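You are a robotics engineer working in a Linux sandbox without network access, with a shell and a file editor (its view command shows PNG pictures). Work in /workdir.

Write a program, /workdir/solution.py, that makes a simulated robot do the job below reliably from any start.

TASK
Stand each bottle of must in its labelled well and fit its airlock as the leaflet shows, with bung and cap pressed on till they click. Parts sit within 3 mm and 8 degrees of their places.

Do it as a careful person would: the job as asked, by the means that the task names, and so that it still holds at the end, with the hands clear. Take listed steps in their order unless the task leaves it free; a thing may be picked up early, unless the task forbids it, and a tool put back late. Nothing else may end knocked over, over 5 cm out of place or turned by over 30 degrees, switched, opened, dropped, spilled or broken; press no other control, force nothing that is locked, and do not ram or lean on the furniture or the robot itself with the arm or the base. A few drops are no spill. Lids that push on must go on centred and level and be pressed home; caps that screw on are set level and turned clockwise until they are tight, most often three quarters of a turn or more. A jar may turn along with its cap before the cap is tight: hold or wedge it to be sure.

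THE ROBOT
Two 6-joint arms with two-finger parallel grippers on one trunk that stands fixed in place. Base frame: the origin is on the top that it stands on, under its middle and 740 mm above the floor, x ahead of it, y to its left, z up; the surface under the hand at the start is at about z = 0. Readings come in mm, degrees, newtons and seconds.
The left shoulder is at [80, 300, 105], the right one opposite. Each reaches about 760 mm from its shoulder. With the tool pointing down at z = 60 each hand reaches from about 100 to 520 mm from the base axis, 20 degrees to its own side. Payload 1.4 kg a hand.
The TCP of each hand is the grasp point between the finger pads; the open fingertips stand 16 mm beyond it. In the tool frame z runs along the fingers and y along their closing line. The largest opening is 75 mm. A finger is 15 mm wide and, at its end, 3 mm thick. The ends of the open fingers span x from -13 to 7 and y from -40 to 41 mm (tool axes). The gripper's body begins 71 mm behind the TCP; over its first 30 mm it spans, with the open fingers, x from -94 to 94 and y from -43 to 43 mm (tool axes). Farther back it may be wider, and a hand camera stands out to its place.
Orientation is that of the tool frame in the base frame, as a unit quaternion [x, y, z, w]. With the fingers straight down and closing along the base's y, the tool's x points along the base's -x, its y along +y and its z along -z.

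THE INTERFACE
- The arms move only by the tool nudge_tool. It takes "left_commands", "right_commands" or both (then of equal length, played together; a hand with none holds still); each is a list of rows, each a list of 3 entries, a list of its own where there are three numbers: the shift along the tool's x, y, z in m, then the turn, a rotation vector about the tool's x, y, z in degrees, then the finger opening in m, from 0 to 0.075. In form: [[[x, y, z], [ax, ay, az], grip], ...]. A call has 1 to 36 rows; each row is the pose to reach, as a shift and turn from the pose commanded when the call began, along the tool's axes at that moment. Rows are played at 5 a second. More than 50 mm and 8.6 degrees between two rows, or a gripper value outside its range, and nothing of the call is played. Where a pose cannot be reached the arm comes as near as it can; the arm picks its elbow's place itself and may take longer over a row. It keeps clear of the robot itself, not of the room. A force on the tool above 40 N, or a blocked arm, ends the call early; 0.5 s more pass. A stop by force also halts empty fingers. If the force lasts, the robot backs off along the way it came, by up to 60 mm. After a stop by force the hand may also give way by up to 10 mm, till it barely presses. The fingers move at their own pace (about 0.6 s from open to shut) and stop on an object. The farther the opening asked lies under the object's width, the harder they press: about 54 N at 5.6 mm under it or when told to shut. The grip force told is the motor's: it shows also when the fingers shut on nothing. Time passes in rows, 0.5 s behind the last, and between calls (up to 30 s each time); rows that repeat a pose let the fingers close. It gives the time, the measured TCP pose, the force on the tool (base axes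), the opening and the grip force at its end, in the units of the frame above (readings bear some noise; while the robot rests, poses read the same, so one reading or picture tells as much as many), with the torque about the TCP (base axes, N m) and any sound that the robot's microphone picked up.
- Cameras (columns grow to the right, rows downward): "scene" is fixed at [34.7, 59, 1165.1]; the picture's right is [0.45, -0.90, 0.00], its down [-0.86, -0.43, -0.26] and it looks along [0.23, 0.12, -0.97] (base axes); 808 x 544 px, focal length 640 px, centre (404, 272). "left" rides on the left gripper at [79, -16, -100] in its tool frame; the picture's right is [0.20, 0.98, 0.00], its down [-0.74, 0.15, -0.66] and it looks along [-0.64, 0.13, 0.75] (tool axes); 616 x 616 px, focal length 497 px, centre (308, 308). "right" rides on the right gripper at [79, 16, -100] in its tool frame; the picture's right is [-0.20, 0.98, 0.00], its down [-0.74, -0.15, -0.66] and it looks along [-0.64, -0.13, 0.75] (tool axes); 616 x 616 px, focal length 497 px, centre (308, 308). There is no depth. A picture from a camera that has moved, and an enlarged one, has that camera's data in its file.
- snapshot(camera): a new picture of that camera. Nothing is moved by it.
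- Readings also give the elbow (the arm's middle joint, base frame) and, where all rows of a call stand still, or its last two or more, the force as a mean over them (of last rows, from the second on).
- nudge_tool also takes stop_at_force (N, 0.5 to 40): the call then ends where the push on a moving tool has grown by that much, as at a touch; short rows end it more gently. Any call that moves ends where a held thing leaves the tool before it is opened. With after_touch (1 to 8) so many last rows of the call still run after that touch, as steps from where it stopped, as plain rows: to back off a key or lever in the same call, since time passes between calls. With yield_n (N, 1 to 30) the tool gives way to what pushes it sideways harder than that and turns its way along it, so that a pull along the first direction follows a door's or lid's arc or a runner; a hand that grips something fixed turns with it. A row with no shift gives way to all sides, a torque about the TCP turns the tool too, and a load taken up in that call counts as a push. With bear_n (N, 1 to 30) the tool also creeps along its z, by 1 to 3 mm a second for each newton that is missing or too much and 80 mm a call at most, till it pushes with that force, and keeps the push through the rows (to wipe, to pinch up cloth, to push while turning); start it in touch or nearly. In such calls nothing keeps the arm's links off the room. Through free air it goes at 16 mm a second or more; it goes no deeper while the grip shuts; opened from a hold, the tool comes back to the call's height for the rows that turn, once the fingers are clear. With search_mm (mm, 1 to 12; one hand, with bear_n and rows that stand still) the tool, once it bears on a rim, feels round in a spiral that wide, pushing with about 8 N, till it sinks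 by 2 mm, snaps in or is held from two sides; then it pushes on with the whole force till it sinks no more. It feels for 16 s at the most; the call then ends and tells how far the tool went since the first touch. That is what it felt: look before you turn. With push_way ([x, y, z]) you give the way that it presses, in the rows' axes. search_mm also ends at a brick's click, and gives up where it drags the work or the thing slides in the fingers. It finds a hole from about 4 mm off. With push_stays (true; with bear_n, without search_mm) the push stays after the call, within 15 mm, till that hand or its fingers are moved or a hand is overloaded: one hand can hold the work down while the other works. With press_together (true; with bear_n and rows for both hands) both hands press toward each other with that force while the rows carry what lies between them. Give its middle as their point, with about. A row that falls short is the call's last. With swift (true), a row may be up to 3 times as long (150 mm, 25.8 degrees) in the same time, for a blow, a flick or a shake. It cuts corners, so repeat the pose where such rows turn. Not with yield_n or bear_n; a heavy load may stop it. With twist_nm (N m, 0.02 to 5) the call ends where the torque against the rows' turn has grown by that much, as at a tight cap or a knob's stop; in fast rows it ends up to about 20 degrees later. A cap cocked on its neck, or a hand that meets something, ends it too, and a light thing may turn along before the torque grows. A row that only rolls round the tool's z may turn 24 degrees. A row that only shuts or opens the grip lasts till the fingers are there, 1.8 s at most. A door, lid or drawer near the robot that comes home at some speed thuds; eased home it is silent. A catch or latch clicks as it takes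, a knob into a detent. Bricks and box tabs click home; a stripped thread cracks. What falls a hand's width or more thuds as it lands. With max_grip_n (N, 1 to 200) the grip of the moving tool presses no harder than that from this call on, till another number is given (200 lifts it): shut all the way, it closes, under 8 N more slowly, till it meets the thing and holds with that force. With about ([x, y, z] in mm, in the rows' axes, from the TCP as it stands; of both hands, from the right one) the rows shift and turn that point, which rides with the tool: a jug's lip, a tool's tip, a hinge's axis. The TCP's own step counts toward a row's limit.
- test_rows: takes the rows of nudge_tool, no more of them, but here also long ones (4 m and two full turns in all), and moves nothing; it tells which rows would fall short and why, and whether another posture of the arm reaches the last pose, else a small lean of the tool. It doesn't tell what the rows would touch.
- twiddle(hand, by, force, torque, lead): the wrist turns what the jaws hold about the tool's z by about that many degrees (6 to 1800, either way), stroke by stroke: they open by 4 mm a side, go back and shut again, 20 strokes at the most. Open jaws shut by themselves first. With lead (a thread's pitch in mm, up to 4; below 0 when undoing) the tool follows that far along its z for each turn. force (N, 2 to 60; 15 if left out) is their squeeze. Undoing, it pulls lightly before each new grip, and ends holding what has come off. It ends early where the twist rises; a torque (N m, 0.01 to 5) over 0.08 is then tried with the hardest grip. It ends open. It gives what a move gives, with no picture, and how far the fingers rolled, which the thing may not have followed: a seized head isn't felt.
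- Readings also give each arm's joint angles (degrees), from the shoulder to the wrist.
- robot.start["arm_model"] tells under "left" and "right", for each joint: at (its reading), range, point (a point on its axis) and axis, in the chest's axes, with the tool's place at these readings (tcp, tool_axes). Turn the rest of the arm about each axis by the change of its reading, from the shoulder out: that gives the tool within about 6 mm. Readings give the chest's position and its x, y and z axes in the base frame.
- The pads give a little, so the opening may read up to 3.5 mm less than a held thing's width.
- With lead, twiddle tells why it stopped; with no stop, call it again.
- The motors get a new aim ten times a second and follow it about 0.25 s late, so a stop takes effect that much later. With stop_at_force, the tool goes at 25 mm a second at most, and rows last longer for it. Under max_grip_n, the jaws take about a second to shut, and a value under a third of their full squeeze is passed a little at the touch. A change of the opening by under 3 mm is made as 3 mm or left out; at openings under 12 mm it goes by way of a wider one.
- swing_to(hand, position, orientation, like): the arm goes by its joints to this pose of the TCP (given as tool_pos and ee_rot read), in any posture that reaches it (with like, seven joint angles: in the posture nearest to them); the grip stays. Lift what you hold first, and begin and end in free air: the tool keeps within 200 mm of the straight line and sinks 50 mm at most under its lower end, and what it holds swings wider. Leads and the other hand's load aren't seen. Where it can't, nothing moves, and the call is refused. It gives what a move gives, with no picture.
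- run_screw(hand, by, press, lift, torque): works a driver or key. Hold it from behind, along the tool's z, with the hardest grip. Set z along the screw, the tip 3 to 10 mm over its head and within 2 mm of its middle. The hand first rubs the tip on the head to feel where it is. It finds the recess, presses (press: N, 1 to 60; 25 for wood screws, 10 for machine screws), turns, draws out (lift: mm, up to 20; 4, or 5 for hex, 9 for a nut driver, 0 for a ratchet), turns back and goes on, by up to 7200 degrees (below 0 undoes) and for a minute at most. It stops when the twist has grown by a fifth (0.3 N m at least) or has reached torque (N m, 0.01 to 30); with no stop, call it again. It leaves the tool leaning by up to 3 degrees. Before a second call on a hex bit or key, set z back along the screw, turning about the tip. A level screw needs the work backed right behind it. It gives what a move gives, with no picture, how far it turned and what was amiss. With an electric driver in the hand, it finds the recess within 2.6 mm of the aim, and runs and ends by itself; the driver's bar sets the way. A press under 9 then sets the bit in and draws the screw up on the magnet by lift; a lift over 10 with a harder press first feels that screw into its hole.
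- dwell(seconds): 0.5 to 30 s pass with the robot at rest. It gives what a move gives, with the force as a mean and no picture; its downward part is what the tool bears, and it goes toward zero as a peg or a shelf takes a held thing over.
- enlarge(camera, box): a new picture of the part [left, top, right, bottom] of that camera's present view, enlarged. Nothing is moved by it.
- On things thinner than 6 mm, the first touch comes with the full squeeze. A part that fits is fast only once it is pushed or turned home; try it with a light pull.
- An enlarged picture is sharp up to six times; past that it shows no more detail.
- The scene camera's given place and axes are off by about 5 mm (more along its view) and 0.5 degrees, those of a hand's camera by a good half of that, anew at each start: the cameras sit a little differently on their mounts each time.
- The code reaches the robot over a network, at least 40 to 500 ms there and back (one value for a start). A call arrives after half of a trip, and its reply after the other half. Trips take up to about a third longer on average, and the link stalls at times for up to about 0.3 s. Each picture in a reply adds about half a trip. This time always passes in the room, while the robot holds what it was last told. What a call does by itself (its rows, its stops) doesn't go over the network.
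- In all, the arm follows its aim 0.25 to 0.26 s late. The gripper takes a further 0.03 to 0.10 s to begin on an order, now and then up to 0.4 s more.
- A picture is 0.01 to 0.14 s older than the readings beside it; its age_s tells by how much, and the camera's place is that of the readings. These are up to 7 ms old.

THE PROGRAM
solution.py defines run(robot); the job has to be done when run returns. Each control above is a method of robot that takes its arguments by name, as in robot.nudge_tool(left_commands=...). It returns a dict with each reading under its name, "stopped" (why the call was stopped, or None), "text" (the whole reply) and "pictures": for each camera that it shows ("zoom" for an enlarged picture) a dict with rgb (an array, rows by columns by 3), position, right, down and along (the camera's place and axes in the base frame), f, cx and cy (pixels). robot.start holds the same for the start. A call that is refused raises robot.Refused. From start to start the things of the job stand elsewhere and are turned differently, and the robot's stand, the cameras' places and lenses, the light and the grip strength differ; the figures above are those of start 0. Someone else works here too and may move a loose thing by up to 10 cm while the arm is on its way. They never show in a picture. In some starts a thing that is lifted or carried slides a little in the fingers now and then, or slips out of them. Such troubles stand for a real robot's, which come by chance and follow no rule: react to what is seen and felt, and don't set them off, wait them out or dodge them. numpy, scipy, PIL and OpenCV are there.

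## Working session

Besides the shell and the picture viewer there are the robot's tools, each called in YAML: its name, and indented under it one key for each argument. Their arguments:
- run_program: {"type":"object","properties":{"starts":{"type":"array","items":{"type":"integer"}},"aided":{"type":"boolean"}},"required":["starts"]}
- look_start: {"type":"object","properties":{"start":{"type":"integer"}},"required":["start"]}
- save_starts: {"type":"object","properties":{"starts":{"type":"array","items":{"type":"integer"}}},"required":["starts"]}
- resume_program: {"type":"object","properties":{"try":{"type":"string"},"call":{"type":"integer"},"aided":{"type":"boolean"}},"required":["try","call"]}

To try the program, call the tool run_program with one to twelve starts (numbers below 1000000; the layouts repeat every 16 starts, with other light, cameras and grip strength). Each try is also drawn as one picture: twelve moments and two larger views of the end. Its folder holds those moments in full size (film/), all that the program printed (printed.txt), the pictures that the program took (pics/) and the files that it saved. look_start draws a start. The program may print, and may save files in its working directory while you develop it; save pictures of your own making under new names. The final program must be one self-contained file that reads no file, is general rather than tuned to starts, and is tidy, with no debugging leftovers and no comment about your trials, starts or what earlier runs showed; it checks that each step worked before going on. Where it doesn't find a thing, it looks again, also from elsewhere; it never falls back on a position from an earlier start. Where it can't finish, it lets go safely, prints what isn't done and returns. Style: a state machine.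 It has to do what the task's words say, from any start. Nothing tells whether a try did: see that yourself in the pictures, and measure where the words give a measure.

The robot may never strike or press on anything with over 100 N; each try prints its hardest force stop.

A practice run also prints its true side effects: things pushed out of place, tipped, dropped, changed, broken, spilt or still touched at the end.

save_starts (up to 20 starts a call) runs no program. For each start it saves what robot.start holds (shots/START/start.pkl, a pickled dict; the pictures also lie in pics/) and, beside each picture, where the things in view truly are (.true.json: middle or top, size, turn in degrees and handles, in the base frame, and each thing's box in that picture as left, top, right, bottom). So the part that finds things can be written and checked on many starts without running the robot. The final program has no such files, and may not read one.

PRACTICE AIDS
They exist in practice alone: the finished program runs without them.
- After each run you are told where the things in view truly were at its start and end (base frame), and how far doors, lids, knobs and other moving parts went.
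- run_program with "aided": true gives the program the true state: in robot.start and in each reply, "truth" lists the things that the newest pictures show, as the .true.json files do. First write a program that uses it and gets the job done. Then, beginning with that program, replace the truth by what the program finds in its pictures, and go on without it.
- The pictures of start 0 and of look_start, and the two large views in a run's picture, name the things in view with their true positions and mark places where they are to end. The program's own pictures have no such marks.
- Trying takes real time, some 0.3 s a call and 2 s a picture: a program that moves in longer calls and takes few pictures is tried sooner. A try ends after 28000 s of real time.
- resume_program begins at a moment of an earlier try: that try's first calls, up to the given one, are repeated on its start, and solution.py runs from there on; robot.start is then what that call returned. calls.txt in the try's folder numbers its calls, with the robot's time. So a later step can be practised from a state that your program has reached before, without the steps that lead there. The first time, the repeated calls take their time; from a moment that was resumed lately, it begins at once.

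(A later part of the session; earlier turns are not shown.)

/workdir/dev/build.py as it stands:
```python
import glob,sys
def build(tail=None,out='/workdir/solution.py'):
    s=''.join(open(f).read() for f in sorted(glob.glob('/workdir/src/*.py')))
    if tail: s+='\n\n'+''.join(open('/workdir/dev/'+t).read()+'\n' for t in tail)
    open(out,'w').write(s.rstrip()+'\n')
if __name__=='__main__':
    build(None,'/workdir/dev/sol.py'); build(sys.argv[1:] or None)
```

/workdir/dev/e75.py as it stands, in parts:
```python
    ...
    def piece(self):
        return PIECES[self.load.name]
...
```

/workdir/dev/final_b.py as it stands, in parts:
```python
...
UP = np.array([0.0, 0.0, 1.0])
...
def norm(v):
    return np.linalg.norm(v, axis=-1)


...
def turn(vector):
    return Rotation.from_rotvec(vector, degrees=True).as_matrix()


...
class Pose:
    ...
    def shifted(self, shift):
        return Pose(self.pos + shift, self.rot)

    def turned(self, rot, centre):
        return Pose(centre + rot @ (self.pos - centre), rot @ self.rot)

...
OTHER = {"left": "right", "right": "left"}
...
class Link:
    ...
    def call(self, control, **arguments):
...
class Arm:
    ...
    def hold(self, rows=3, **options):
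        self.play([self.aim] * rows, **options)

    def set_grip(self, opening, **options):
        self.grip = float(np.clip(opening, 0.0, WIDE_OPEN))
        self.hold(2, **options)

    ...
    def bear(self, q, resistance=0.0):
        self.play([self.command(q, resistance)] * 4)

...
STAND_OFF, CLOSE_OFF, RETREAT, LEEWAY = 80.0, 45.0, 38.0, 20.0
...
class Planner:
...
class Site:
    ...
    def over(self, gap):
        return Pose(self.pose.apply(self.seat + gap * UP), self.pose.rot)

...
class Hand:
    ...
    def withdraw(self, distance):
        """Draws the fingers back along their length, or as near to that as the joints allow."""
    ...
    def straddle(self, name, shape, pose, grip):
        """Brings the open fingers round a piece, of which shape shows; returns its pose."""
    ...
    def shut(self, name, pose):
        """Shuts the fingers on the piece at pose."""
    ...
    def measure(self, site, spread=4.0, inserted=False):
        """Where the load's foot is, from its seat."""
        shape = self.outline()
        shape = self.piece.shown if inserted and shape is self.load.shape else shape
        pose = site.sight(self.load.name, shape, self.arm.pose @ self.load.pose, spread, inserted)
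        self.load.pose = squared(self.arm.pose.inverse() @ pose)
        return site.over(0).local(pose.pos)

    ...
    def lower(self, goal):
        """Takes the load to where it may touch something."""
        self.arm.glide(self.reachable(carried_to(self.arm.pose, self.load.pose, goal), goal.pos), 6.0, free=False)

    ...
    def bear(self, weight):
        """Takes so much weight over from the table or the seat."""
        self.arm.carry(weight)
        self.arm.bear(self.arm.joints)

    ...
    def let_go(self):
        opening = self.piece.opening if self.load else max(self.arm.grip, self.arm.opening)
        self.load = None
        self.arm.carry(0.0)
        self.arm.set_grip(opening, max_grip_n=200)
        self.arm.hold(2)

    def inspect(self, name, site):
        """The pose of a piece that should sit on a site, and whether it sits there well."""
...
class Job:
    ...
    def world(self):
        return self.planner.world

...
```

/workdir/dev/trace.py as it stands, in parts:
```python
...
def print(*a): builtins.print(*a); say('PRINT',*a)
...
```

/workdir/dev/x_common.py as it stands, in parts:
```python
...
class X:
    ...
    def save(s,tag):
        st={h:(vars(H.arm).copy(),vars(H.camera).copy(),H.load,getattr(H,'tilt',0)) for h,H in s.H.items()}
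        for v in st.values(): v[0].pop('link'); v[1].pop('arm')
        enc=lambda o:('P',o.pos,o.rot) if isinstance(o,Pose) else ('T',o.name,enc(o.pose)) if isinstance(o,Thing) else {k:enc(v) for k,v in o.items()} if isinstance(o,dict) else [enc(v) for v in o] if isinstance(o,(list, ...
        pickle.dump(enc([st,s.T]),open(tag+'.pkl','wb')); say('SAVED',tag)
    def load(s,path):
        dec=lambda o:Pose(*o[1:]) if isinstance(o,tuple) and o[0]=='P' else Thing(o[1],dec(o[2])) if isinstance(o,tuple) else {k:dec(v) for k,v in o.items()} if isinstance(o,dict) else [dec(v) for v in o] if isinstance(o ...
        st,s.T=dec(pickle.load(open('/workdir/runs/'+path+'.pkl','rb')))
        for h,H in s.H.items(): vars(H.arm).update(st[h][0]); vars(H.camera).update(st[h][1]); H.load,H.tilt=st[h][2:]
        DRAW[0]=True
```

```bash
cd /workdir; sed -n 1,48p src/75_grasp.py; sed -n 172,254p src/80_hand.py; tail -8 src/90_job.py; cat dev/devlog.py | head -50
```

```text
# ---------------------------------------------------------------------------------------------
# The pieces, and the ways in which a hand can meet them
# ---------------------------------------------------------------------------------------------

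@dataclass(frozen=True, eq=False)
class Piece:
    """How a piece is held and how it sits on what is below it."""
    shape: object
    pad: tuple              # the point of the pads (tool x, z) that holds it
    height: float           # the place on its axis that lies there
    width: float
    squeeze: float          # N
    seat: float             # its foot's height over the bottle's foot
    entry: float            # how far over its seat it first meets the piece below
    clear: float            # how far over its seat it passes everything below
    shown: object           # what shows of it when it is seated
    below: object           # what shows of the piece below
    weight: float = 0.1     # N
    clicks: bool = False
    play: bool = False      # it sits with play, so the hand has to centre it

    @property
    def opening(self):
        return min(self.width + 18.0, WIDE_OPEN)

    def grip(self, tilt):
        """Its pose in tool axes when its axis and the fingers make this angle."""
        rot = tool_rot(0.0, tilt).T
        return Pose(np.array([self.pad[0], 0.0, self.pad[1]]) - self.height * rot[:, 2], rot)


STEPS = ("bottle", "bung", "cup", "bell", "cap")
PIECES = {
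    **dict.fromkeys(FLAVOURS, Piece(BOTTLE, (-3, 3), 137, 33, 60, 0, 28, 28, Portion(BOTTLE, 40), HOLDER,
                                    weight=4.5, play=True)),
    "bung": Piece(BUNG, (0, 12), 25.5, 32, 25, 126, 16, 16, Portion(BUNG), BOTTLE, clicks=True),
    "cup": Piece(CUP, (-2, 6), 43, 34, 25, 134, 20, 20, Portion(CUP, 20), BUNG),
    "bell": Piece(BELL, (0, 12), 29.5, 19, 20, 168.3, 30, 30, Portion(BELL, 20), Portion(CUP, 20), play=True),
    "cap": Piece(CAP, (-1, 9), 16.5, 41, 25, 182, 8, 20, Portion(CAP), Portion(CUP, 20, 10), clicks=True),
}
TILTS = np.arange(-175, 176, 7)
SPINS = np.arange(-180.0, 180.0, 7.5)
STAND_OFF, CLOSE_OFF, RETREAT, LEEWAY = 80.0, 45.0, 38.0, 20.0


def piece_of(thing):
    """A lying bottle has to be held by its body, and an upside-down piece farther from its top."""
    piece = PIECES[thing.name]
    def rise(self, shift, free=True):
        """Returns how far the hand has stayed behind."""
        goal = self.arm.pose.shifted(shift)
        self.arm.glide(self.reachable(goal, goal.pos), free=free)
        return norm(goal.pos - self.arm.pose.pos)

    # -- Taking a thing

    def find(self, thing):
        """The pose of a thing of the map, as this hand finds it."""
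        if thing.stray:
            found = tumbled(self.camera.look(surroundings(thing.shape, thing.pose, 30)), thing.name, thing.middle)
            if found.quality < 0.45:
                raise Setback(f"the {thing.name} is not to be seen where it should be")
            return found.pose
        view = self.camera.look()
        result = either_way(view, thing.shape, thing.pose, 14 + thing.blur, 8 if thing.lying else 3)
        pose = sure(result, thing.shape, f"the {thing.name}")
        if thing.shape is BOTTLE and not thing.lying and not could_hold(view, pose, thing.name):
            raise Setback(f"that bottle does not hold the {thing.name} must")
        return pose

    def straddle(self, name, shape, pose, grip):
        """Brings the open fingers round a piece, of which shape shows; returns its pose."""
        piece, start = self.piece, self.arm.pose
        for distance, tolerance in ((30, 5.0), (0, 1.8)):
            for _ in range(4):
                goal = backed(carried_to(start, grip, pose), distance)
                pad = grip.along(piece.height)
                self.steer(goal, pad, 12.0)
                view = self.camera.look(surroundings(shape, pose, 10))
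                pose = sure(track(view, shape, pose), shape, f"the {name}")
                miss = self.arm.pose.local(pose.along(piece.height)) - pad - distance * UP
                if norm(miss) < tolerance:
                    break
        return pose

    def shut(self, name, pose):
        """Shuts the fingers on the piece at pose."""
        piece = self.piece
        self.arm.set_grip(0.0, max_grip_n=piece.squeeze)
        self.arm.hold(4)
        held = self.arm.pose.inverse() @ pose
        self.arm.lever = held.along(piece.height) * [1, 0, 1]
        self.load = Thing(name, squared(held.shifted(self.arm.lever - held.along(piece.height))))
        if not self.holds():
            raise Setback(f"the fingers have not got the {name}")

    def holds(self):
        return self.load is not None and 0.55 * self.piece.width < self.arm.opening < self.piece.width + 5

    def lift(self, height):
        pose = self.arm.pose @ self.load.pose
        goal = self.arm.pose.shifted(height * (pose.axis if pose.axis[2] > 0.98 else UP))
        if self.load.shape is BOTTLE:
            self.bear(self.piece.weight)
        self.arm.glide(self.reachable(goal, goal.pos))
        self.see_load()

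    def outline(self):
        """The shape of the load; the rubber bung gives in the grip."""
        if not self.holds():
            raise Setback(f"the {self.load.name} has left the fingers")
        share = min((self.arm.opening + 1) / self.piece.width, 1.0)
        return Squeezed(BUNG, share) if self.load.shape is BUNG else self.load.shape

    def see_load(self):
        """Measures how the load lies in the fingers."""
        shape, pose = self.outline(), self.arm.pose @ self.load.pose
        view = self.camera.look(surroundings(shape, pose, 8))
        pose = sure(track(view, shape, pose, 3.5, 2.0), shape, f"the {self.load.name} in the hand")
        self.load.pose = squared(self.arm.pose.inverse() @ pose)

    # -- Putting it in its place

    def measure(self, site, spread=4.0, inserted=False):
        """Where the load's foot is, from its seat."""
        shape = self.outline()
        shape = self.piece.shown if inserted and shape is self.load.shape else shape
        pose = site.sight(self.load.name, shape, self.arm.pose @ self.load.pose, spread, inserted)
        self.load.pose = squared(self.arm.pose.inverse() @ pose)
        return site.over(0).local(pose.pos)

    def report(self):
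        undone = [f"the {STEPS[step]} of the {flavour} must is not in its place"
                  for flavour, built in self.world.built.items() for step in range(built, len(STEPS))] + self.flaws
        print("Not done: " + "; ".join(undone) if undone else "All three airlocks are fitted.")


def run(robot):
    Job(robot).run()
# ---- development logging ----
import sys, pickle, builtins, time as _time
sys.path.insert(0,'/workdir/dev')
np.set_printoptions(precision=2,suppress=True,linewidth=170)
_LOG=[]; _out=open('dev.txt','w'); _N=[0]
def say(*a): builtins.print('[%d]'%_N[0],*a,file=_out,flush=True)
_call=Link.call
def _logged(self,control,**k):
    _N[0]+=1
    try: r=_call(self,control,**k)
    except Exception as e: say('EXC',control,repr(e)); raise
    d=dict(r)
    if 'pictures' in d: d['pictures']={c:{**p,'rgb':cv2.imencode('.png',p['rgb'])[1] if KEEP_PICS else None} for c,p in d['pictures'].items()}
    _LOG.append((_N[0],control,k,d))
    if 'left_tool_pos' in r:
        extra=[l for l in r['text'].split('\n') if not l.startswith(('left_','right_','chest','time_s','stops so far','left joints','right joints','head pan'))]
        if extra or r['stopped']: say('   text:',r['stopped'],extra)
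    return r
KEEP_PICS=False
Link.call=_logged
def save_log(robot):
    pickle.dump((robot.start,_LOG),open('log.pkl','wb'))
def truth(link,name=None):
    for n,c,k,r in _LOG[::-1]:
        if 'truth' in r: return [t for t in r['truth'] if name is None or name in t['name']]
    return [t for t in link.robot.start.get('truth',[]) if name is None or name in t['name']]
```

```bash
cd /workdir; cat > dev/x14.py <<'EOF'
# probe: how far from the middle can a bottle stand in its well?
class Probe(Job):
    def true(self):
        got={}
        for cam in ('scene',OTHER[self.hand.side],self.hand.side):
            for t in self.link.call('snapshot',camera=cam).get('truth',[]): got[t['name']]=t
        return got.get('bottle holder'),got.get(self.move.flavour+' must bottle')
    def centre(self):
        hand,site=self.hand,self.site
        hand.centre(site)
        well=self.world.wells[self.move.flavour]
        for k in range(20):
            a=np.radians(k*47.0); way=np.array([np.cos(a),np.sin(a),0])
            try:
                hand.bear(hand.piece.weight)
                hand.lower(site.over(5)); hand.measure(site,inserted=True)
                goal=site.over(5); goal=goal.turned(turn(3.0*np.cross(way,UP)),goal.pos).shifted(6.5*way)
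                hand.lower(goal); hand.lower(goal.shifted(-9*UP)); hand.bear(0.0)
                hand.arm.set_grip(52,max_grip_n=200); hand.arm.hold(5)
                H,B=self.true()
                if H and B:
                    t=np.radians(H['yaw']); ax=np.array([np.cos(t),np.sin(t)])
                    d=np.array(B['centre'][:2])-H['centre'][:2]; d=d-np.round(d@ax/96)*96*ax
                    print('way %3d holder %s yaw %d off %s r %.1f along %.1f z %d tilt %d'%(k*47%360,H['centre'][:2],H['yaw'],d.round(1),norm(d),d@way[:2],B['centre'][2],B['tilt']),file=OUT,flush=True)
                name=hand.load.name
                pose,_=hand.inspect(name,site)
                hand.shut(name,hand.straddle(name,hand.piece.shown,pose,self.move.put.grip))
            except Setback as e:
                print('setback',e,file=OUT,flush=True); break
        hand.bear(0.0); hand.let_go(); hand.withdraw(RETREAT)
        return None
def run(robot):
    global OUT
    OUT=open('probe.txt','w')
    _choose=Planner.choose
    Planner.choose=lambda self,waiting,step:_choose(self,['grape'],step) or _choose(self,waiting,step)
    Probe(robot).run()
EOF
python3 dev/build.py x14.py; python3 -c "import ast;ast.parse(open('solution.py').read())"; grep -n "def choose" -A14 src/78_choose.py | head -30; md5sum dev/final_b.py
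```

```text
164:    def choose(self, flavours, step):
165-        """The next move towards giving these stacks the piece of this step, or None."""
166-        move = None if self.world.stacks() else self.timely_move()
167-        if move is not None:
168-            return move
169-        for flavour in self.urgent_first(flavours, step):
170-            name, seatings = self.world.name(flavour, step), self.seatings(flavour, step)
171-            picks = {thing: self.picks(thing) for thing in self.world.likeliest(name)}
172-            moves = [self.best_move(thing, picks[thing], flavour, seatings, step) for thing in picks]
173-            if seatings and not any(move and move.cost < RELAY_COST for move in moves):
174-                moves += [self.relayed_move(thing, picks[thing], seatings) for thing in picks if picks[thing]]
175-            if any(moves):
176-                return min(filter(None, moves), key=lambda move: move.cost + 4 * (1 - self.world.trust(move.thing)))
177-        return None
178-
7a8a964e5ca85e4f62064e62e81dc008  dev/final_b.py
```

run_program:
  starts: [225,231,219]
  aided: true

```text
start 225: the program ran to its end; ended at 944 s after 560 calls; force stops 0; side effects: none; picture: runs/063_start225/film.png
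truly, at the start (base frame, mm): bottle holder middle [299.0, 87.0, 19.0], turned -93.0 degrees; plum must bottle middle [414.0, 304.0, 71.0], turned 144.0 degrees; airlock cup middle [505.0, -76.0, 32.0], turned -90.0 degrees; airlock bell middle [419.0, 96.0, 17.0], turned -128.0 degrees; grape must bottle middle [282.0, 395.0, 71.0], turned 95.0 degrees; airlock cup middle [115.0, -55.0, 32.0], turned -158.0 degrees; airlock bell middle [192.0, -140.0, 17.0], turned 176.0 degrees; quince must bottle middle [496.0, -1.0, 71.0], turned -112.0 degrees; airlock cup middle [344.0, -215.0, 32.0], turned -52.0 degrees; airlock bell middle [535.0, -265.0, 17.0], turned 41.0 degrees; rubber bung middle [619.0, 239.0, 14.0], turned 113.0 degrees; rubber bung middle [187.0, 185.0, 14.0], turned -158.0 degrees; airlock cap middle [406.0, -106.0, 12.0], turned 30.0 degrees; rubber bung middle [216.0, 269.0, 14.0], turned 71.0 degrees; airlock cap middle [290.0, -308.0, 12.0], turned -162.0 degrees; airlock holder middle [440.0, -270.0, 15.0], turned -90.0 degrees
truly, at the end (base frame, mm): bottle holder middle [299.0, 87.0, 19.0], turned -93.0 degrees; plum must bottle middle [414.0, 304.0, 71.0], turned 144.0 degrees; airlock cup middle [505.0, -76.0, 32.0], turned -90.0 degrees; airlock bell middle [419.0, 96.0, 17.0], turned -128.0 degrees; grape must bottle middle [297.0, 89.0, 81.0], turned 24.0 degrees; airlock cup middle [115.0, -55.0, 32.0], turned -158.0 degrees; quince must bottle middle [496.0, -1.0, 71.0], turned -112.0 degrees; airlock cup middle [344.0, -215.0, 32.0], turned -52.0 degrees; airlock bell middle [535.0, -265.0, 17.0], turned 41.0 degrees; rubber bung middle [619.0, 239.0, 14.0], turned 113.0 degrees; airlock cap middle [358.0, -460.0, 12.0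], turned 32.0 degrees; rubber bung middle [187.0, 185.0, 14.0], turned -158.0 degrees; airlock cap middle [406.0, -106.0, 12.0], turned 30.0 degrees; airlock cap middle [290.0, -308.0, 12.0], turned -162.0 degrees; airlock holder middle [440.0, -270.0, 15.0], turned -90.0 degrees; leaflet middle [684.0, -48.0, 133.0], turned -93.0 degrees

start 231: the program ran to its end; ended at 913 s after 656 calls; force stops 0; side effects: none; picture: runs/063_start231/film.png
truly, at the start (base frame, mm): bottle holder middle [374.0, 202.0, 19.0], turned -8.0 degrees; plum must bottle middle [230.0, 425.0, 71.0], turned 131.0 degrees; airlock cup middle [582.0, -117.0, 32.0], turned 20.0 degrees; airlock bell middle [571.0, 197.0, 17.0], turned 90.0 degrees; grape must bottle middle [137.0, 636.0, 71.0], turned 23.0 degrees; airlock cup middle [354.0, -31.0, 17.0], turned 80.0 degrees; airlock bell middle [265.0, -29.0, 17.0], turned 154.0 degrees; quince must bottle middle [510.0, 339.0, 71.0], turned -100.0 degrees; airlock cup middle [222.0, 54.0, 32.0], turned -100.0 degrees; airlock bell middle [509.0, -122.0, 17.0], turned 50.0 degrees; rubber bung middle [388.0, 313.0, 14.0], turned 131.0 degrees; airlock cap middle [525.0, 23.0, 12.0], turned -98.0 degrees; rubber bung middle [217.0, 342.0, 14.0], turned -95.0 degrees; airlock cap middle [111.0, -123.0, 12.0], turned -124.0 degrees; rubber bung middle [202.0, 544.0, 14.0], turned 96.0 degrees; airlock cap middle [249.0, -204.0, 12.0], turned -85.0 degrees
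truly, at the end (base frame, mm): bottle holder middle [374.0, 200.0, 19.0], turned -8.0 degrees; plum must bottle middle [230.0, 425.0, 71.0], turned 131.0 degrees; airlock cup middle [582.0, -117.0, 32.0], turned 20.0 degrees; airlock bell middle [151.0, -21.0, 17.0], turned 28.0 degrees; grape must bottle middle [372.0, 198.0, 81.0], turned -68.0 degrees; airlock cup middle [354.0, -31.0, 17.0], turned 80.0 degrees; airlock bell middle [265.0, -29.0, 17.0], turned 154.0 degrees; quince must bottle middle [510.0, 339.0, 71.0], turned -100.0 degrees; airlock cup middle [222.0, 54.0, 32.0], turned -100.0 degrees; airlock bell middle [509.0, -122.0, 17.0], turned 50.0 degrees; rubber bung middle [388.0, 313.0, 14.0], turned 131.0 degrees; airlock cap middle [525.0, 23.0, 12.0], turned -98.0 degrees; rubber bung middle [217.0, 342.0, 14.0], turned -95.0 degrees; airlock cap middle [111.0, -123.0, 12.0], turned -124.0 degrees; rubber bung middle [202.0, 544.0, 14.0], turned 96.0 degrees; airlock cap middle [249.0, -204.0, 12.0], turned -85.0 degrees

start 219: the program ran to its end; ended at 838 s after 597 calls; force stops 0; side effects: none; picture: runs/063_start219/film.png
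truly, at the start (base frame, mm): bottle holder middle [315.0, 1.0, 19.0], turned -96.0 degrees; plum must bottle middle [485.0, 150.0, 71.0], turned 115.0 degrees; airlock cup middle [142.0, -74.0, 32.0], turned 134.0 degrees; airlock bell middle [365.0, -454.0, 17.0], turned -88.0 degrees; grape must bottle middle [573.0, 339.0, 71.0], turned -170.0 degrees; airlock cup middle [417.0, 62.0, 32.0], turned 98.0 degrees; airlock bell middle [184.0, -224.0, 17.0], turned 95.0 degrees; quince must bottle middle [447.0, -87.0, 71.0], turned 89.0 degrees; airlock cup middle [514.0, -207.0, 32.0], turned 178.0 degrees; airlock bell middle [386.0, -180.0, 17.0], turned 58.0 degrees; rubber bung middle [116.0, 146.0, 14.0], turned -118.0 degrees; airlock cap middle [310.0, -262.0, 12.0], turned 44.0 degrees; rubber bung middle [478.0, 272.0, 14.0], turned -142.0 degrees; airlock cap middle [282.0, -359.0, 12.0], turned 50.0 degrees; rubber bung middle [319.0, 217.0, 14.0], turned -47.0 degrees; airlock cap middle [268.0, -471.0, 12.0], turned 61.0 degrees
truly, at the end (base frame, mm): bottle holder middle [315.0, 1.0, 19.0], turned -96.0 degrees; plum must bottle middle [485.0, 150.0, 71.0], turned 115.0 degrees; airlock cup middle [142.0, -74.0, 32.0], turned 134.0 degrees; airlock bell middle [365.0, -454.0, 17.0], turned -88.0 degrees; grape must bottle middle [313.0, 0.0, 81.0], turned 139.0 degrees; airlock cup middle [417.0, 62.0, 32.0], turned 98.0 degrees; airlock bell middle [184.0, -224.0, 17.0], turned 95.0 degrees; quince must bottle middle [447.0, -87.0, 71.0], turned 89.0 degrees; airlock cup middle [514.0, -207.0, 32.0], turned 178.0 degrees; airlock bell middle [386.0, -180.0, 17.0], turned 58.0 degrees; rubber bung middle [116.0, 146.0, 14.0], turned -118.0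 degrees; airlock cap middle [310.0, -262.0, 12.0], turned 44.0 degrees; rubber bung middle [478.0, 272.0, 14.0], turned -142.0 degrees; airlock cap middle [282.0, -359.0, 12.0], turned 50.0 degrees; rubber bung middle [319.0, 217.0, 14.0], turned -47.0 degrees; airlock cap middle [268.0, -471.0, 12.0], turned 61.0 degrees
```

```bash
cd /workdir; cp dev/final_b.py solution.py; md5sum solution.py; for d in runs/063_*; do echo $d; cat $d/probe.txt; done
```

```text
7a8a964e5ca85e4f62064e62e81dc008  solution.py
runs/063_start219
way   0 holder [315.0, 1.0] yaw -96 off [3. 0.] r 3.0 along 3.0 z 81 tilt 0
way  47 holder [315.0, 1.0] yaw -96 off [2. 2.] r 2.8 along 2.8 z 81 tilt 0
way  94 holder [315.0, 1.0] yaw -96 off [1. 2.] r 2.2 along 1.9 z 81 tilt 0
way 141 holder [315.0, 1.0] yaw -96 off [-2.  0.] r 2.0 along 1.6 z 81 tilt 0
way 188 holder [315.0, 1.0] yaw -96 off [-2. -1.] r 2.2 along 2.1 z 81 tilt 0
way 235 holder [315.0, 1.0] yaw -96 off [-1. -3.] r 3.2 along 3.0 z 81 tilt 0
way 282 holder [315.0, 1.0] yaw -96 off [ 1. -2.] r 2.2 along 2.2 z 81 tilt 0
way 329 holder [315.0, 1.0] yaw -96 off [ 2. -1.] r 2.2 along 2.2 z 81 tilt 0
way  16 holder [315.0, 1.0] yaw -96 off [3. 0.] r 3.0 along 2.9 z 81 tilt 0
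way  63 holder [315.0, 1.0] yaw -96 off [2. 1.] r 2.2 along 1.8 z 81 tilt 0
way 110 holder [315.0, 1.0] yaw -96 off [1. 2.] r 2.2 along 1.5 z 81 tilt 0
way 157 holder [315.0, 1.0] yaw -96 off [-2.  0.] r 2.0 along 1.8 z 81 tilt 0
way 204 holder [315.0, 1.0] yaw -96 off [-1. -2.] r 2.2 along 1.7 z 81 tilt 0
way 251 holder [315.0, 1.0] yaw -96 off [ 1. -3.] r 3.2 along 2.5 z 81 tilt 0
way 298 holder [315.0, 1.0] yaw -96 off [ 2. -2.] r 2.8 along 2.7 z 81 tilt 0
way 345 holder [315.0, 1.0] yaw -96 off [ 3. -1.] r 3.2 along 3.2 z 81 tilt 0
way  32 holder [315.0, 1.0] yaw -96 off [3. 0.] r 3.0 along 2.5 z 81 tilt 0
way  79 holder [315.0, 1.0] yaw -96 off [2. 1.] r 2.2 along 1.4 z 81 tilt 0
way 126 holder [315.0, 1.0] yaw -96 off [-2.  1.] r 2.2 along 2.0 z 81 tilt 0
way 173 holder [315.0, 1.0] yaw -96 off [-2. -1.] r 2.2 along 1.9 z 81 tilt 0
runs/063_start225
way   0 holder [299.0, 87.0] yaw -93 off [2. 0.] r 2.0 along 2.0 z 81 tilt 0
way  47 holder [299.0, 87.0] yaw -93 off [2. 1.] r 2.2 along 2.1 z 81 tilt 0
way  94 holder [299.0, 87.0] yaw -93 off [1. 2.] r 2.2 along 1.9 z 81 tilt 0
way 141 holder [299.0, 87.0] yaw -93 off [0. 2.] r 2.0 along 1.3 z 81 tilt 0
way 188 holder [299.0, 87.0] yaw -93 off [-2.  1.] r 2.2 along 1.8 z 81 tilt 0
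way 235 holder [299.0, 87.0] yaw -93 off [ 0. -2.] r 2.0 along 1.6 z 81 tilt 0
way 282 holder [299.0, 87.0] yaw -93 off [ 2. -1.] r 2.2 along 1.4 z 81 tilt 0
way 329 holder [299.0, 87.0] yaw -93 off [2. 1.] r 2.2 along 1.2 z 81 tilt 0
way  16 holder [299.0, 87.0] yaw -93 off [2. 1.] r 2.2 along 2.2 z 81 tilt 0
way  63 holder [299.0, 87.0] yaw -93 off [2. 2.] r 2.8 along 2.7 z 81 tilt 0
way 110 holder [299.0, 87.0] yaw -93 off [1. 2.] r 2.2 along 1.5 z 81 tilt 0
way 157 holder [299.0, 87.0] yaw -93 off [-1.  2.] r 2.2 along 1.7 z 81 tilt 0
way 204 holder [299.0, 87.0] yaw -93 off [-2.  0.] r 2.0 along 1.8 z 81 tilt 0
way 251 holder [299.0, 87.0] yaw -93 off [ 0. -2.] r 2.0 along 1.9 z 81 tilt 0
way 298 holder [299.0, 87.0] yaw -93 off [ 2. -1.] r 2.2 along 1.8 z 81 tilt 0
way 345 holder [299.0, 87.0] yaw -93 off [2. 1.] r 2.2 along 1.7 z 81 tilt 0
way  32 holder [299.0, 87.0] yaw -93 off [2. 1.] r 2.2 along 2.2 z 81 tilt 0
way  79 holder [299.0, 87.0] yaw -93 off [2. 2.] r 2.8 along 2.3 z 81 tilt 0
way 126 holder [299.0, 87.0] yaw -93 off [0. 2.] r 2.0 along 1.6 z 81 tilt 0
way 173 holder [299.0, 87.0] yaw -93 off [-2.  2.] r 2.8 along 2.2 z 81 tilt 0
runs/063_start231
way   0 holder [374.0, 202.0] yaw -8 off [ 2. -1.] r 2.2 along 2.0 z 81 tilt 0
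way  47 holder [374.0, 202.0] yaw -8 off [ 1. -1.] r 1.4 along -0.0 z 81 tilt 0
way  94 holder [374.0, 201.0] yaw -8 off [0. 0.] r 0.0 along 0.0 z 81 tilt 0
way 141 holder [374.0, 201.0] yaw -8 off [-2. -1.] r 2.2 along 0.9 z 81 tilt 0
way 188 holder [374.0, 201.0] yaw -8 off [-2. -1.] r 2.2 along 2.1 z 81 tilt 0
way 235 holder [374.0, 201.0] yaw -8 off [-2. -2.] r 2.8 along 2.8 z 81 tilt 0
way 282 holder [374.0, 200.0] yaw -8 off [ 0. -2.] r 2.0 along 2.0 z 81 tilt 0
way 329 holder [374.0, 200.0] yaw -8 off [ 1. -1.] r 1.4 along 1.4 z 81 tilt 0
way  16 holder [374.0, 200.0] yaw -8 off [2. 0.] r 2.0 along 1.9 z 81 tilt 0
way  63 holder [374.0, 200.0] yaw -8 off [ 0. -1.] r 1.0 along -0.9 z 81 tilt 0
way 110 holder [374.0, 200.0] yaw -8 off [-2. -1.] r 2.2 along -0.3 z 81 tilt 0
way 157 holder [374.0, 200.0] yaw -8 off [-2. -1.] r 2.2 along 1.5 z 81 tilt 0
way 204 holder [374.0, 200.0] yaw -8 off [-2. -2.] r 2.8 along 2.6 z 81 tilt 0
way 251 holder [374.0, 200.0] yaw -8 off [-1. -3.] r 3.2 along 3.2 z 81 tilt 0
way 298 holder [374.0, 200.0] yaw -8 off [ 1. -2.] r 2.2 along 2.2 z 81 tilt 0
way 345 holder [374.0, 200.0] yaw -8 off [ 2. -1.] r 2.2 along 2.2 z 81 tilt 0
way  32 holder [374.0, 200.0] yaw -8 off [ 2. -1.] r 2.2 along 1.2 z 81 tilt 0
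way  79 holder [374.0, 200.0] yaw -8 off [1. 0.] r 1.0 along 0.2 z 81 tilt 0
way 126 holder [374.0, 200.0] yaw -8 off [-2. -1.] r 2.2 along 0.4 z 81 tilt 0
way 173 holder [374.0, 200.0] yaw -8 off [-2. -2.] r 2.8 along 1.7 z 81 tilt 0
```

```bash
cd /workdir; sed -n 174,202p src/40_shapes.py; python3 - <<'EOF'
import glob,re,numpy as np
r=[float(m) for f in glob.glob('/workdir/runs/063_start2[12]*/probe.txt') for m in re.findall(r' r ([\d.]+)',open(f).read())]
print(len(r),np.mean(r),np.sqrt(np.mean(np.square(r))))
EOF
```

```text
CAP = Lathe([(0, 22), (14, 22), (14, 8), (17.6, 8), (17.6, 1.2), (18.8, 0), (20.65, 0),
             (20.65, 22.5), (19.15, 24), (0, 24)])
BOTTLE = Clear(Lathe([(0, 0), (28, 0), (30, 3), (30, 86), (28.4, 95), (23.4, 103), (18.4, 113), (15.5, 121),
                      (15.5, 133.5), (16.55, 133.5), (16.55, 142), (13.3, 142), (13.3, 100), (0, 100)]),
               Lathe([(0, 4), (27.4, 4), (27.4, 88.3), (25.55, 92.3), (25.35, 92.3), (24.35, 97.5), (0, 97.5)]))
WELLS, WELL_FLOOR = (-96.0, 0.0, 96.0), 10.0
HOLDER = Block((288, 96, 38), WELLS, 32.5)
RACK = Block((202, 52, 8))
EASEL = Block((420, 193, 265))
FLAVOURS = ("plum", "grape", "quince")


def leaning(azimuth, lean):
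    return about(2, azimuth) @ about(1, lean) @ UP


def resting(shape, axis, settling=20.0):
    """A turned solid with this axis on the table, its middle over the origin. By up to settling it drops square."""
    lean = angle_between(axis, UP)
    lean = next((square for square in (0, 90, 180) if abs(lean - square) < settling), lean)
    rot = about(2, heading(axis)) @ about(1, lean)
    lowest = (shape.profile @ rot[2, ::2]).min()
    return Pose(-shape.top / 2 * rot[:, 2] * [1, 1, 0] - lowest * UP, rot)


def easel_face(across, up):
    """Points on the leaflet, which leans back; up runs from 0 at its foot to 1 at its top."""
    return np.array([[x, -96.5 + 150 * u, 265 * u] for x in across for u in up])

40 2.37 2.40083318870762
```

```bash
cd /workdir; sed -n 164,175p src/40_shapes.py; python3 - <<'EOF'
from PIL import Image, ImageDraw
import glob
runs=sorted(glob.glob('/workdir/runs/06[12]_start*'))
W,H=400,270
o=Image.new('RGB',(4*W,4*H))
for i,r in enumerate(runs):
    f=sorted(glob.glob(r+'/film/*.png'))[-1]
    im=Image.open(f).convert('RGB').resize((W,H),Image.LANCZOS)
    ImageDraw.Draw(im).text((4,4),r.split('start')[-1],fill=(0,255,0))
    o.paste(im,((i%4)*W,(i//4)*H))
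o.save('/workdir/v/lastframes.png')
EOF
for d in runs/06[12]_start*; do cmp -s $d/solution.py solution.py || echo differs $d; done; grep -h Setback runs/06[12]_start*/printed.txt | sort | uniq -c
```

```text
    def hulls(self):
        x, y = self.size[:2] / 2
        return [lattice((-x, x), (-y, y), (0, self.top))]


BUNG = Lathe([(0, 8), (5, 8), (5, 0), (10.6, 0), (13.05, 16), (16.1, 16), (16.1, 27), (15.1, 28), (6.5, 28), (5, 26.5),
              (5, 9), (0, 9)])
CUP = Lathe([(0, 0), (4.6, 0), (4.6, 20.5), (17.1, 20.5), (17.1, 54.9), (16.1, 55.9), (14, 55.9), (14, 24),
             (4.6, 24), (4.6, 62.8), (3.4, 64), (0, 64)])
BELL = Lathe([(0, 30), (6, 30), (6, 1.6), (7.6, 0), (9.5, 0), (9.5, 31.6), (8, 33.1), (0, 33.1)])
CAP = Lathe([(0, 22), (14, 22), (14, 8), (17.6, 8), (17.6, 1.2), (18.8, 0), (20.65, 0),
             (20.65, 22.5), (19.15, 24), (0, 24)])
      1 Setback in carry: the left arm was stopped: stopped in row 17 (left hand): the held thing left the tool; the commanded pose is now the measured one
      2 Setback in fetch: the bung is not to be seen where it should be
      1 Setback in fetch: the cap is not to be seen where it should be
      1 Setback in fetch: the cup is not to be seen where it should be
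      1 Setback in insert: the cap stays on the rim
```

View /workdir/v/lastframes.png

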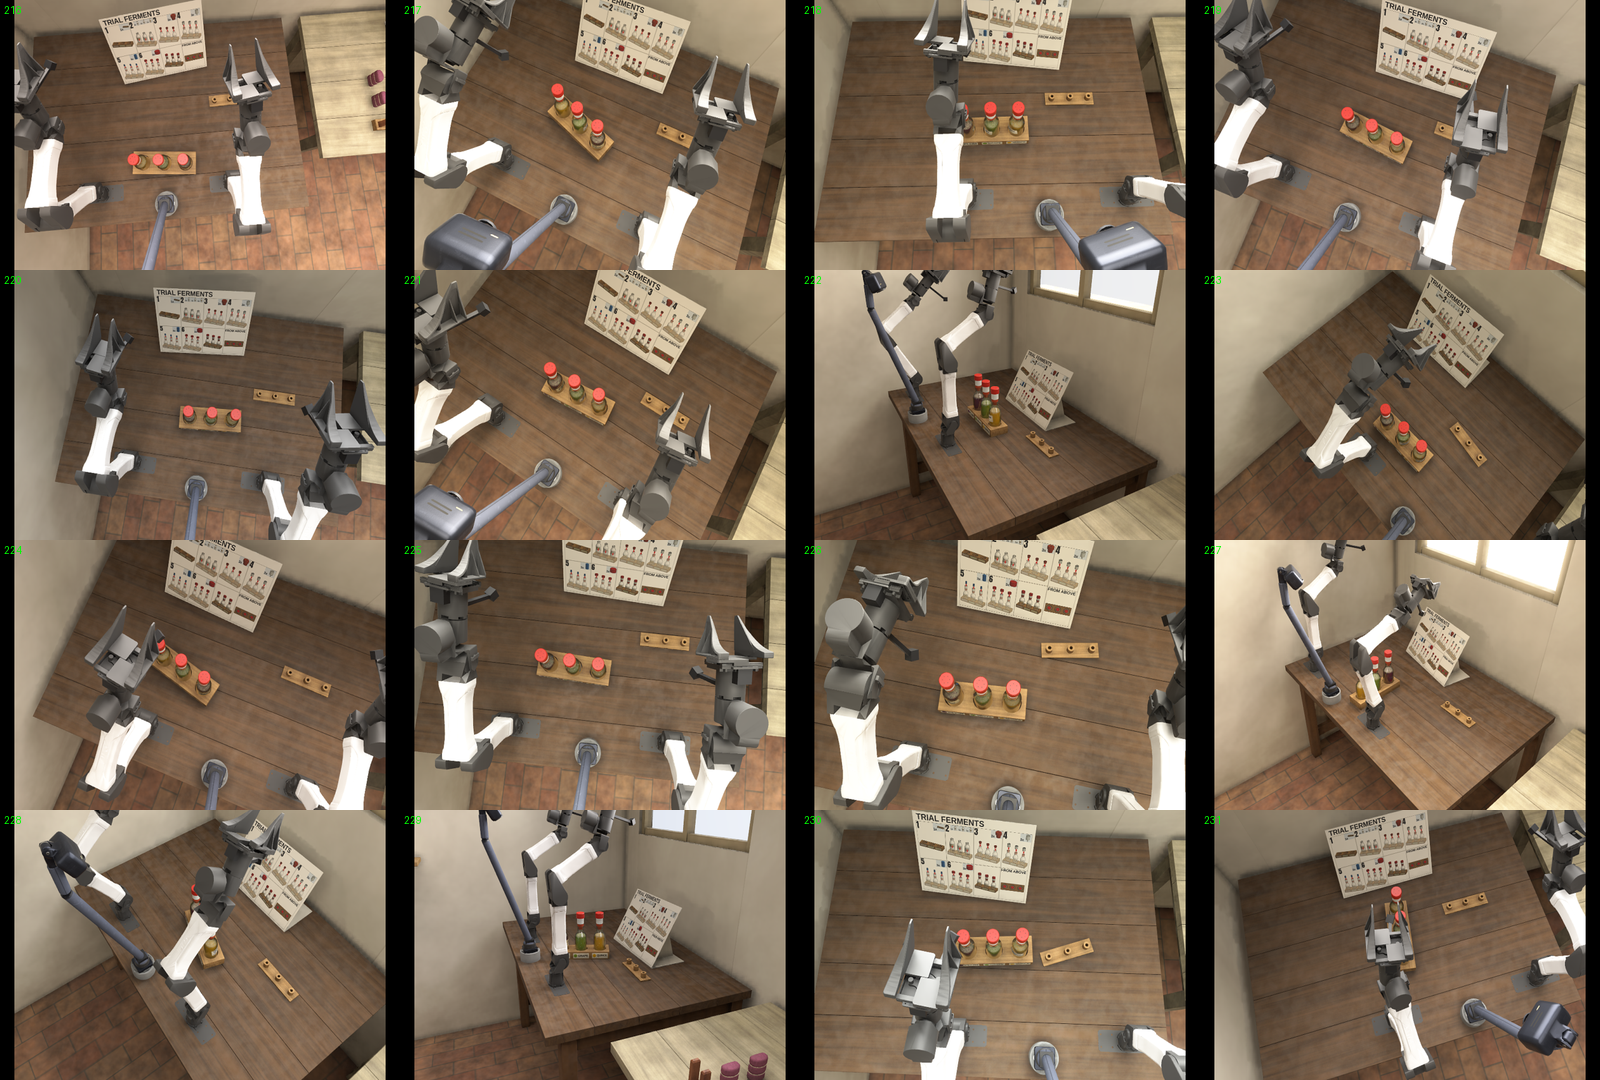

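```bash
cd /workdir; grep -n swing_to runs/061_start218/calls.txt; python3 - <<'EOF'
import glob,os
from PIL import Image,ImageDraw
d='/workdir/runs/061_start218'
calls=[l.split() for l in open(d+'/calls.txt')]
pic=[(int(c[0]),float(c[1])) for c in calls if c[3] in('snapshot','enlarge')]
files=[f for f in sorted(glob.glob(d+'/pics/*.png'),key=lambda f:int(os.path.basename(f).split('_')[0])) if not os.path.basename(f).startswith('000_')]
print(len(pic),len(files))
sw=[int(c[0]) for c in calls if c[3]=='swing_to' and int(c[0])>30]
S=260
rows=[]
for s in sw[:3]:
    k=max(i for i,(n,t) in enumerate(pic) if n<s)
    rows.append(list(range(k-1,k+5)))
o=Image.new('RGB',(6*S,S*len(rows)))
for r,row in enumerate(rows):
    for j,i in enumerate(row):
        im=Image.open(files[i]).convert('RGB').resize((S,S)); ImageDraw.Draw(im).text((3,3),'call %d %.0fs'%pic[i],fill=(0,255,0)); o.paste(im,(j*S,r*S))
o.save('/workdir/v/a.png')
EOF
md5sum solution.py dev/final_b.py; grep -n "open(\|import " solution.py
```

```text
4:4 3.6 s swing_to
9:9 14.2 s swing_to
786:786 1347.5 s swing_to
362 362
7a8a964e5ca85e4f62064e62e81dc008  solution.py
7a8a964e5ca85e4f62064e62e81dc008  dev/final_b.py
7:import itertools
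8:from contextlib import contextmanager, suppress
9:from dataclasses import dataclass, field, replace
11:import cv2
12:import numpy as np
13:from scipy.ndimage import grey_dilation
14:from scipy.optimize import least_squares
15:from scipy.sparse.csgraph import dijkstra
16:from scipy.spatial.transform import Rotation
```

View /workdir/v/a.png

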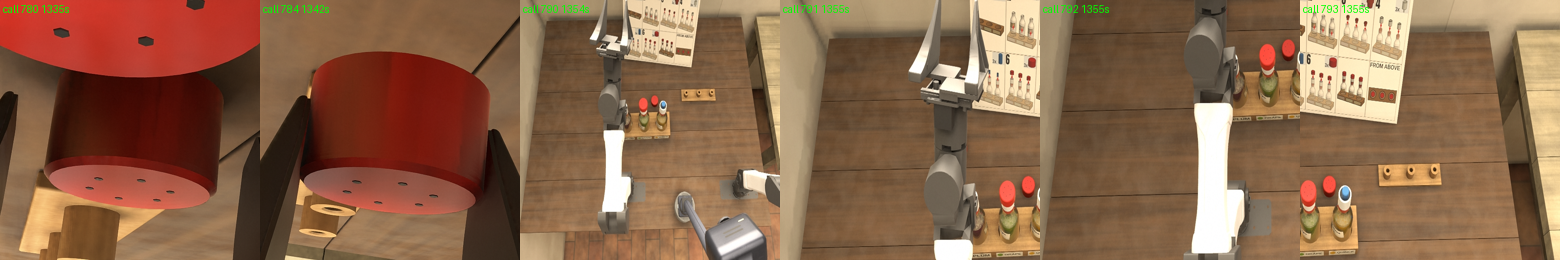

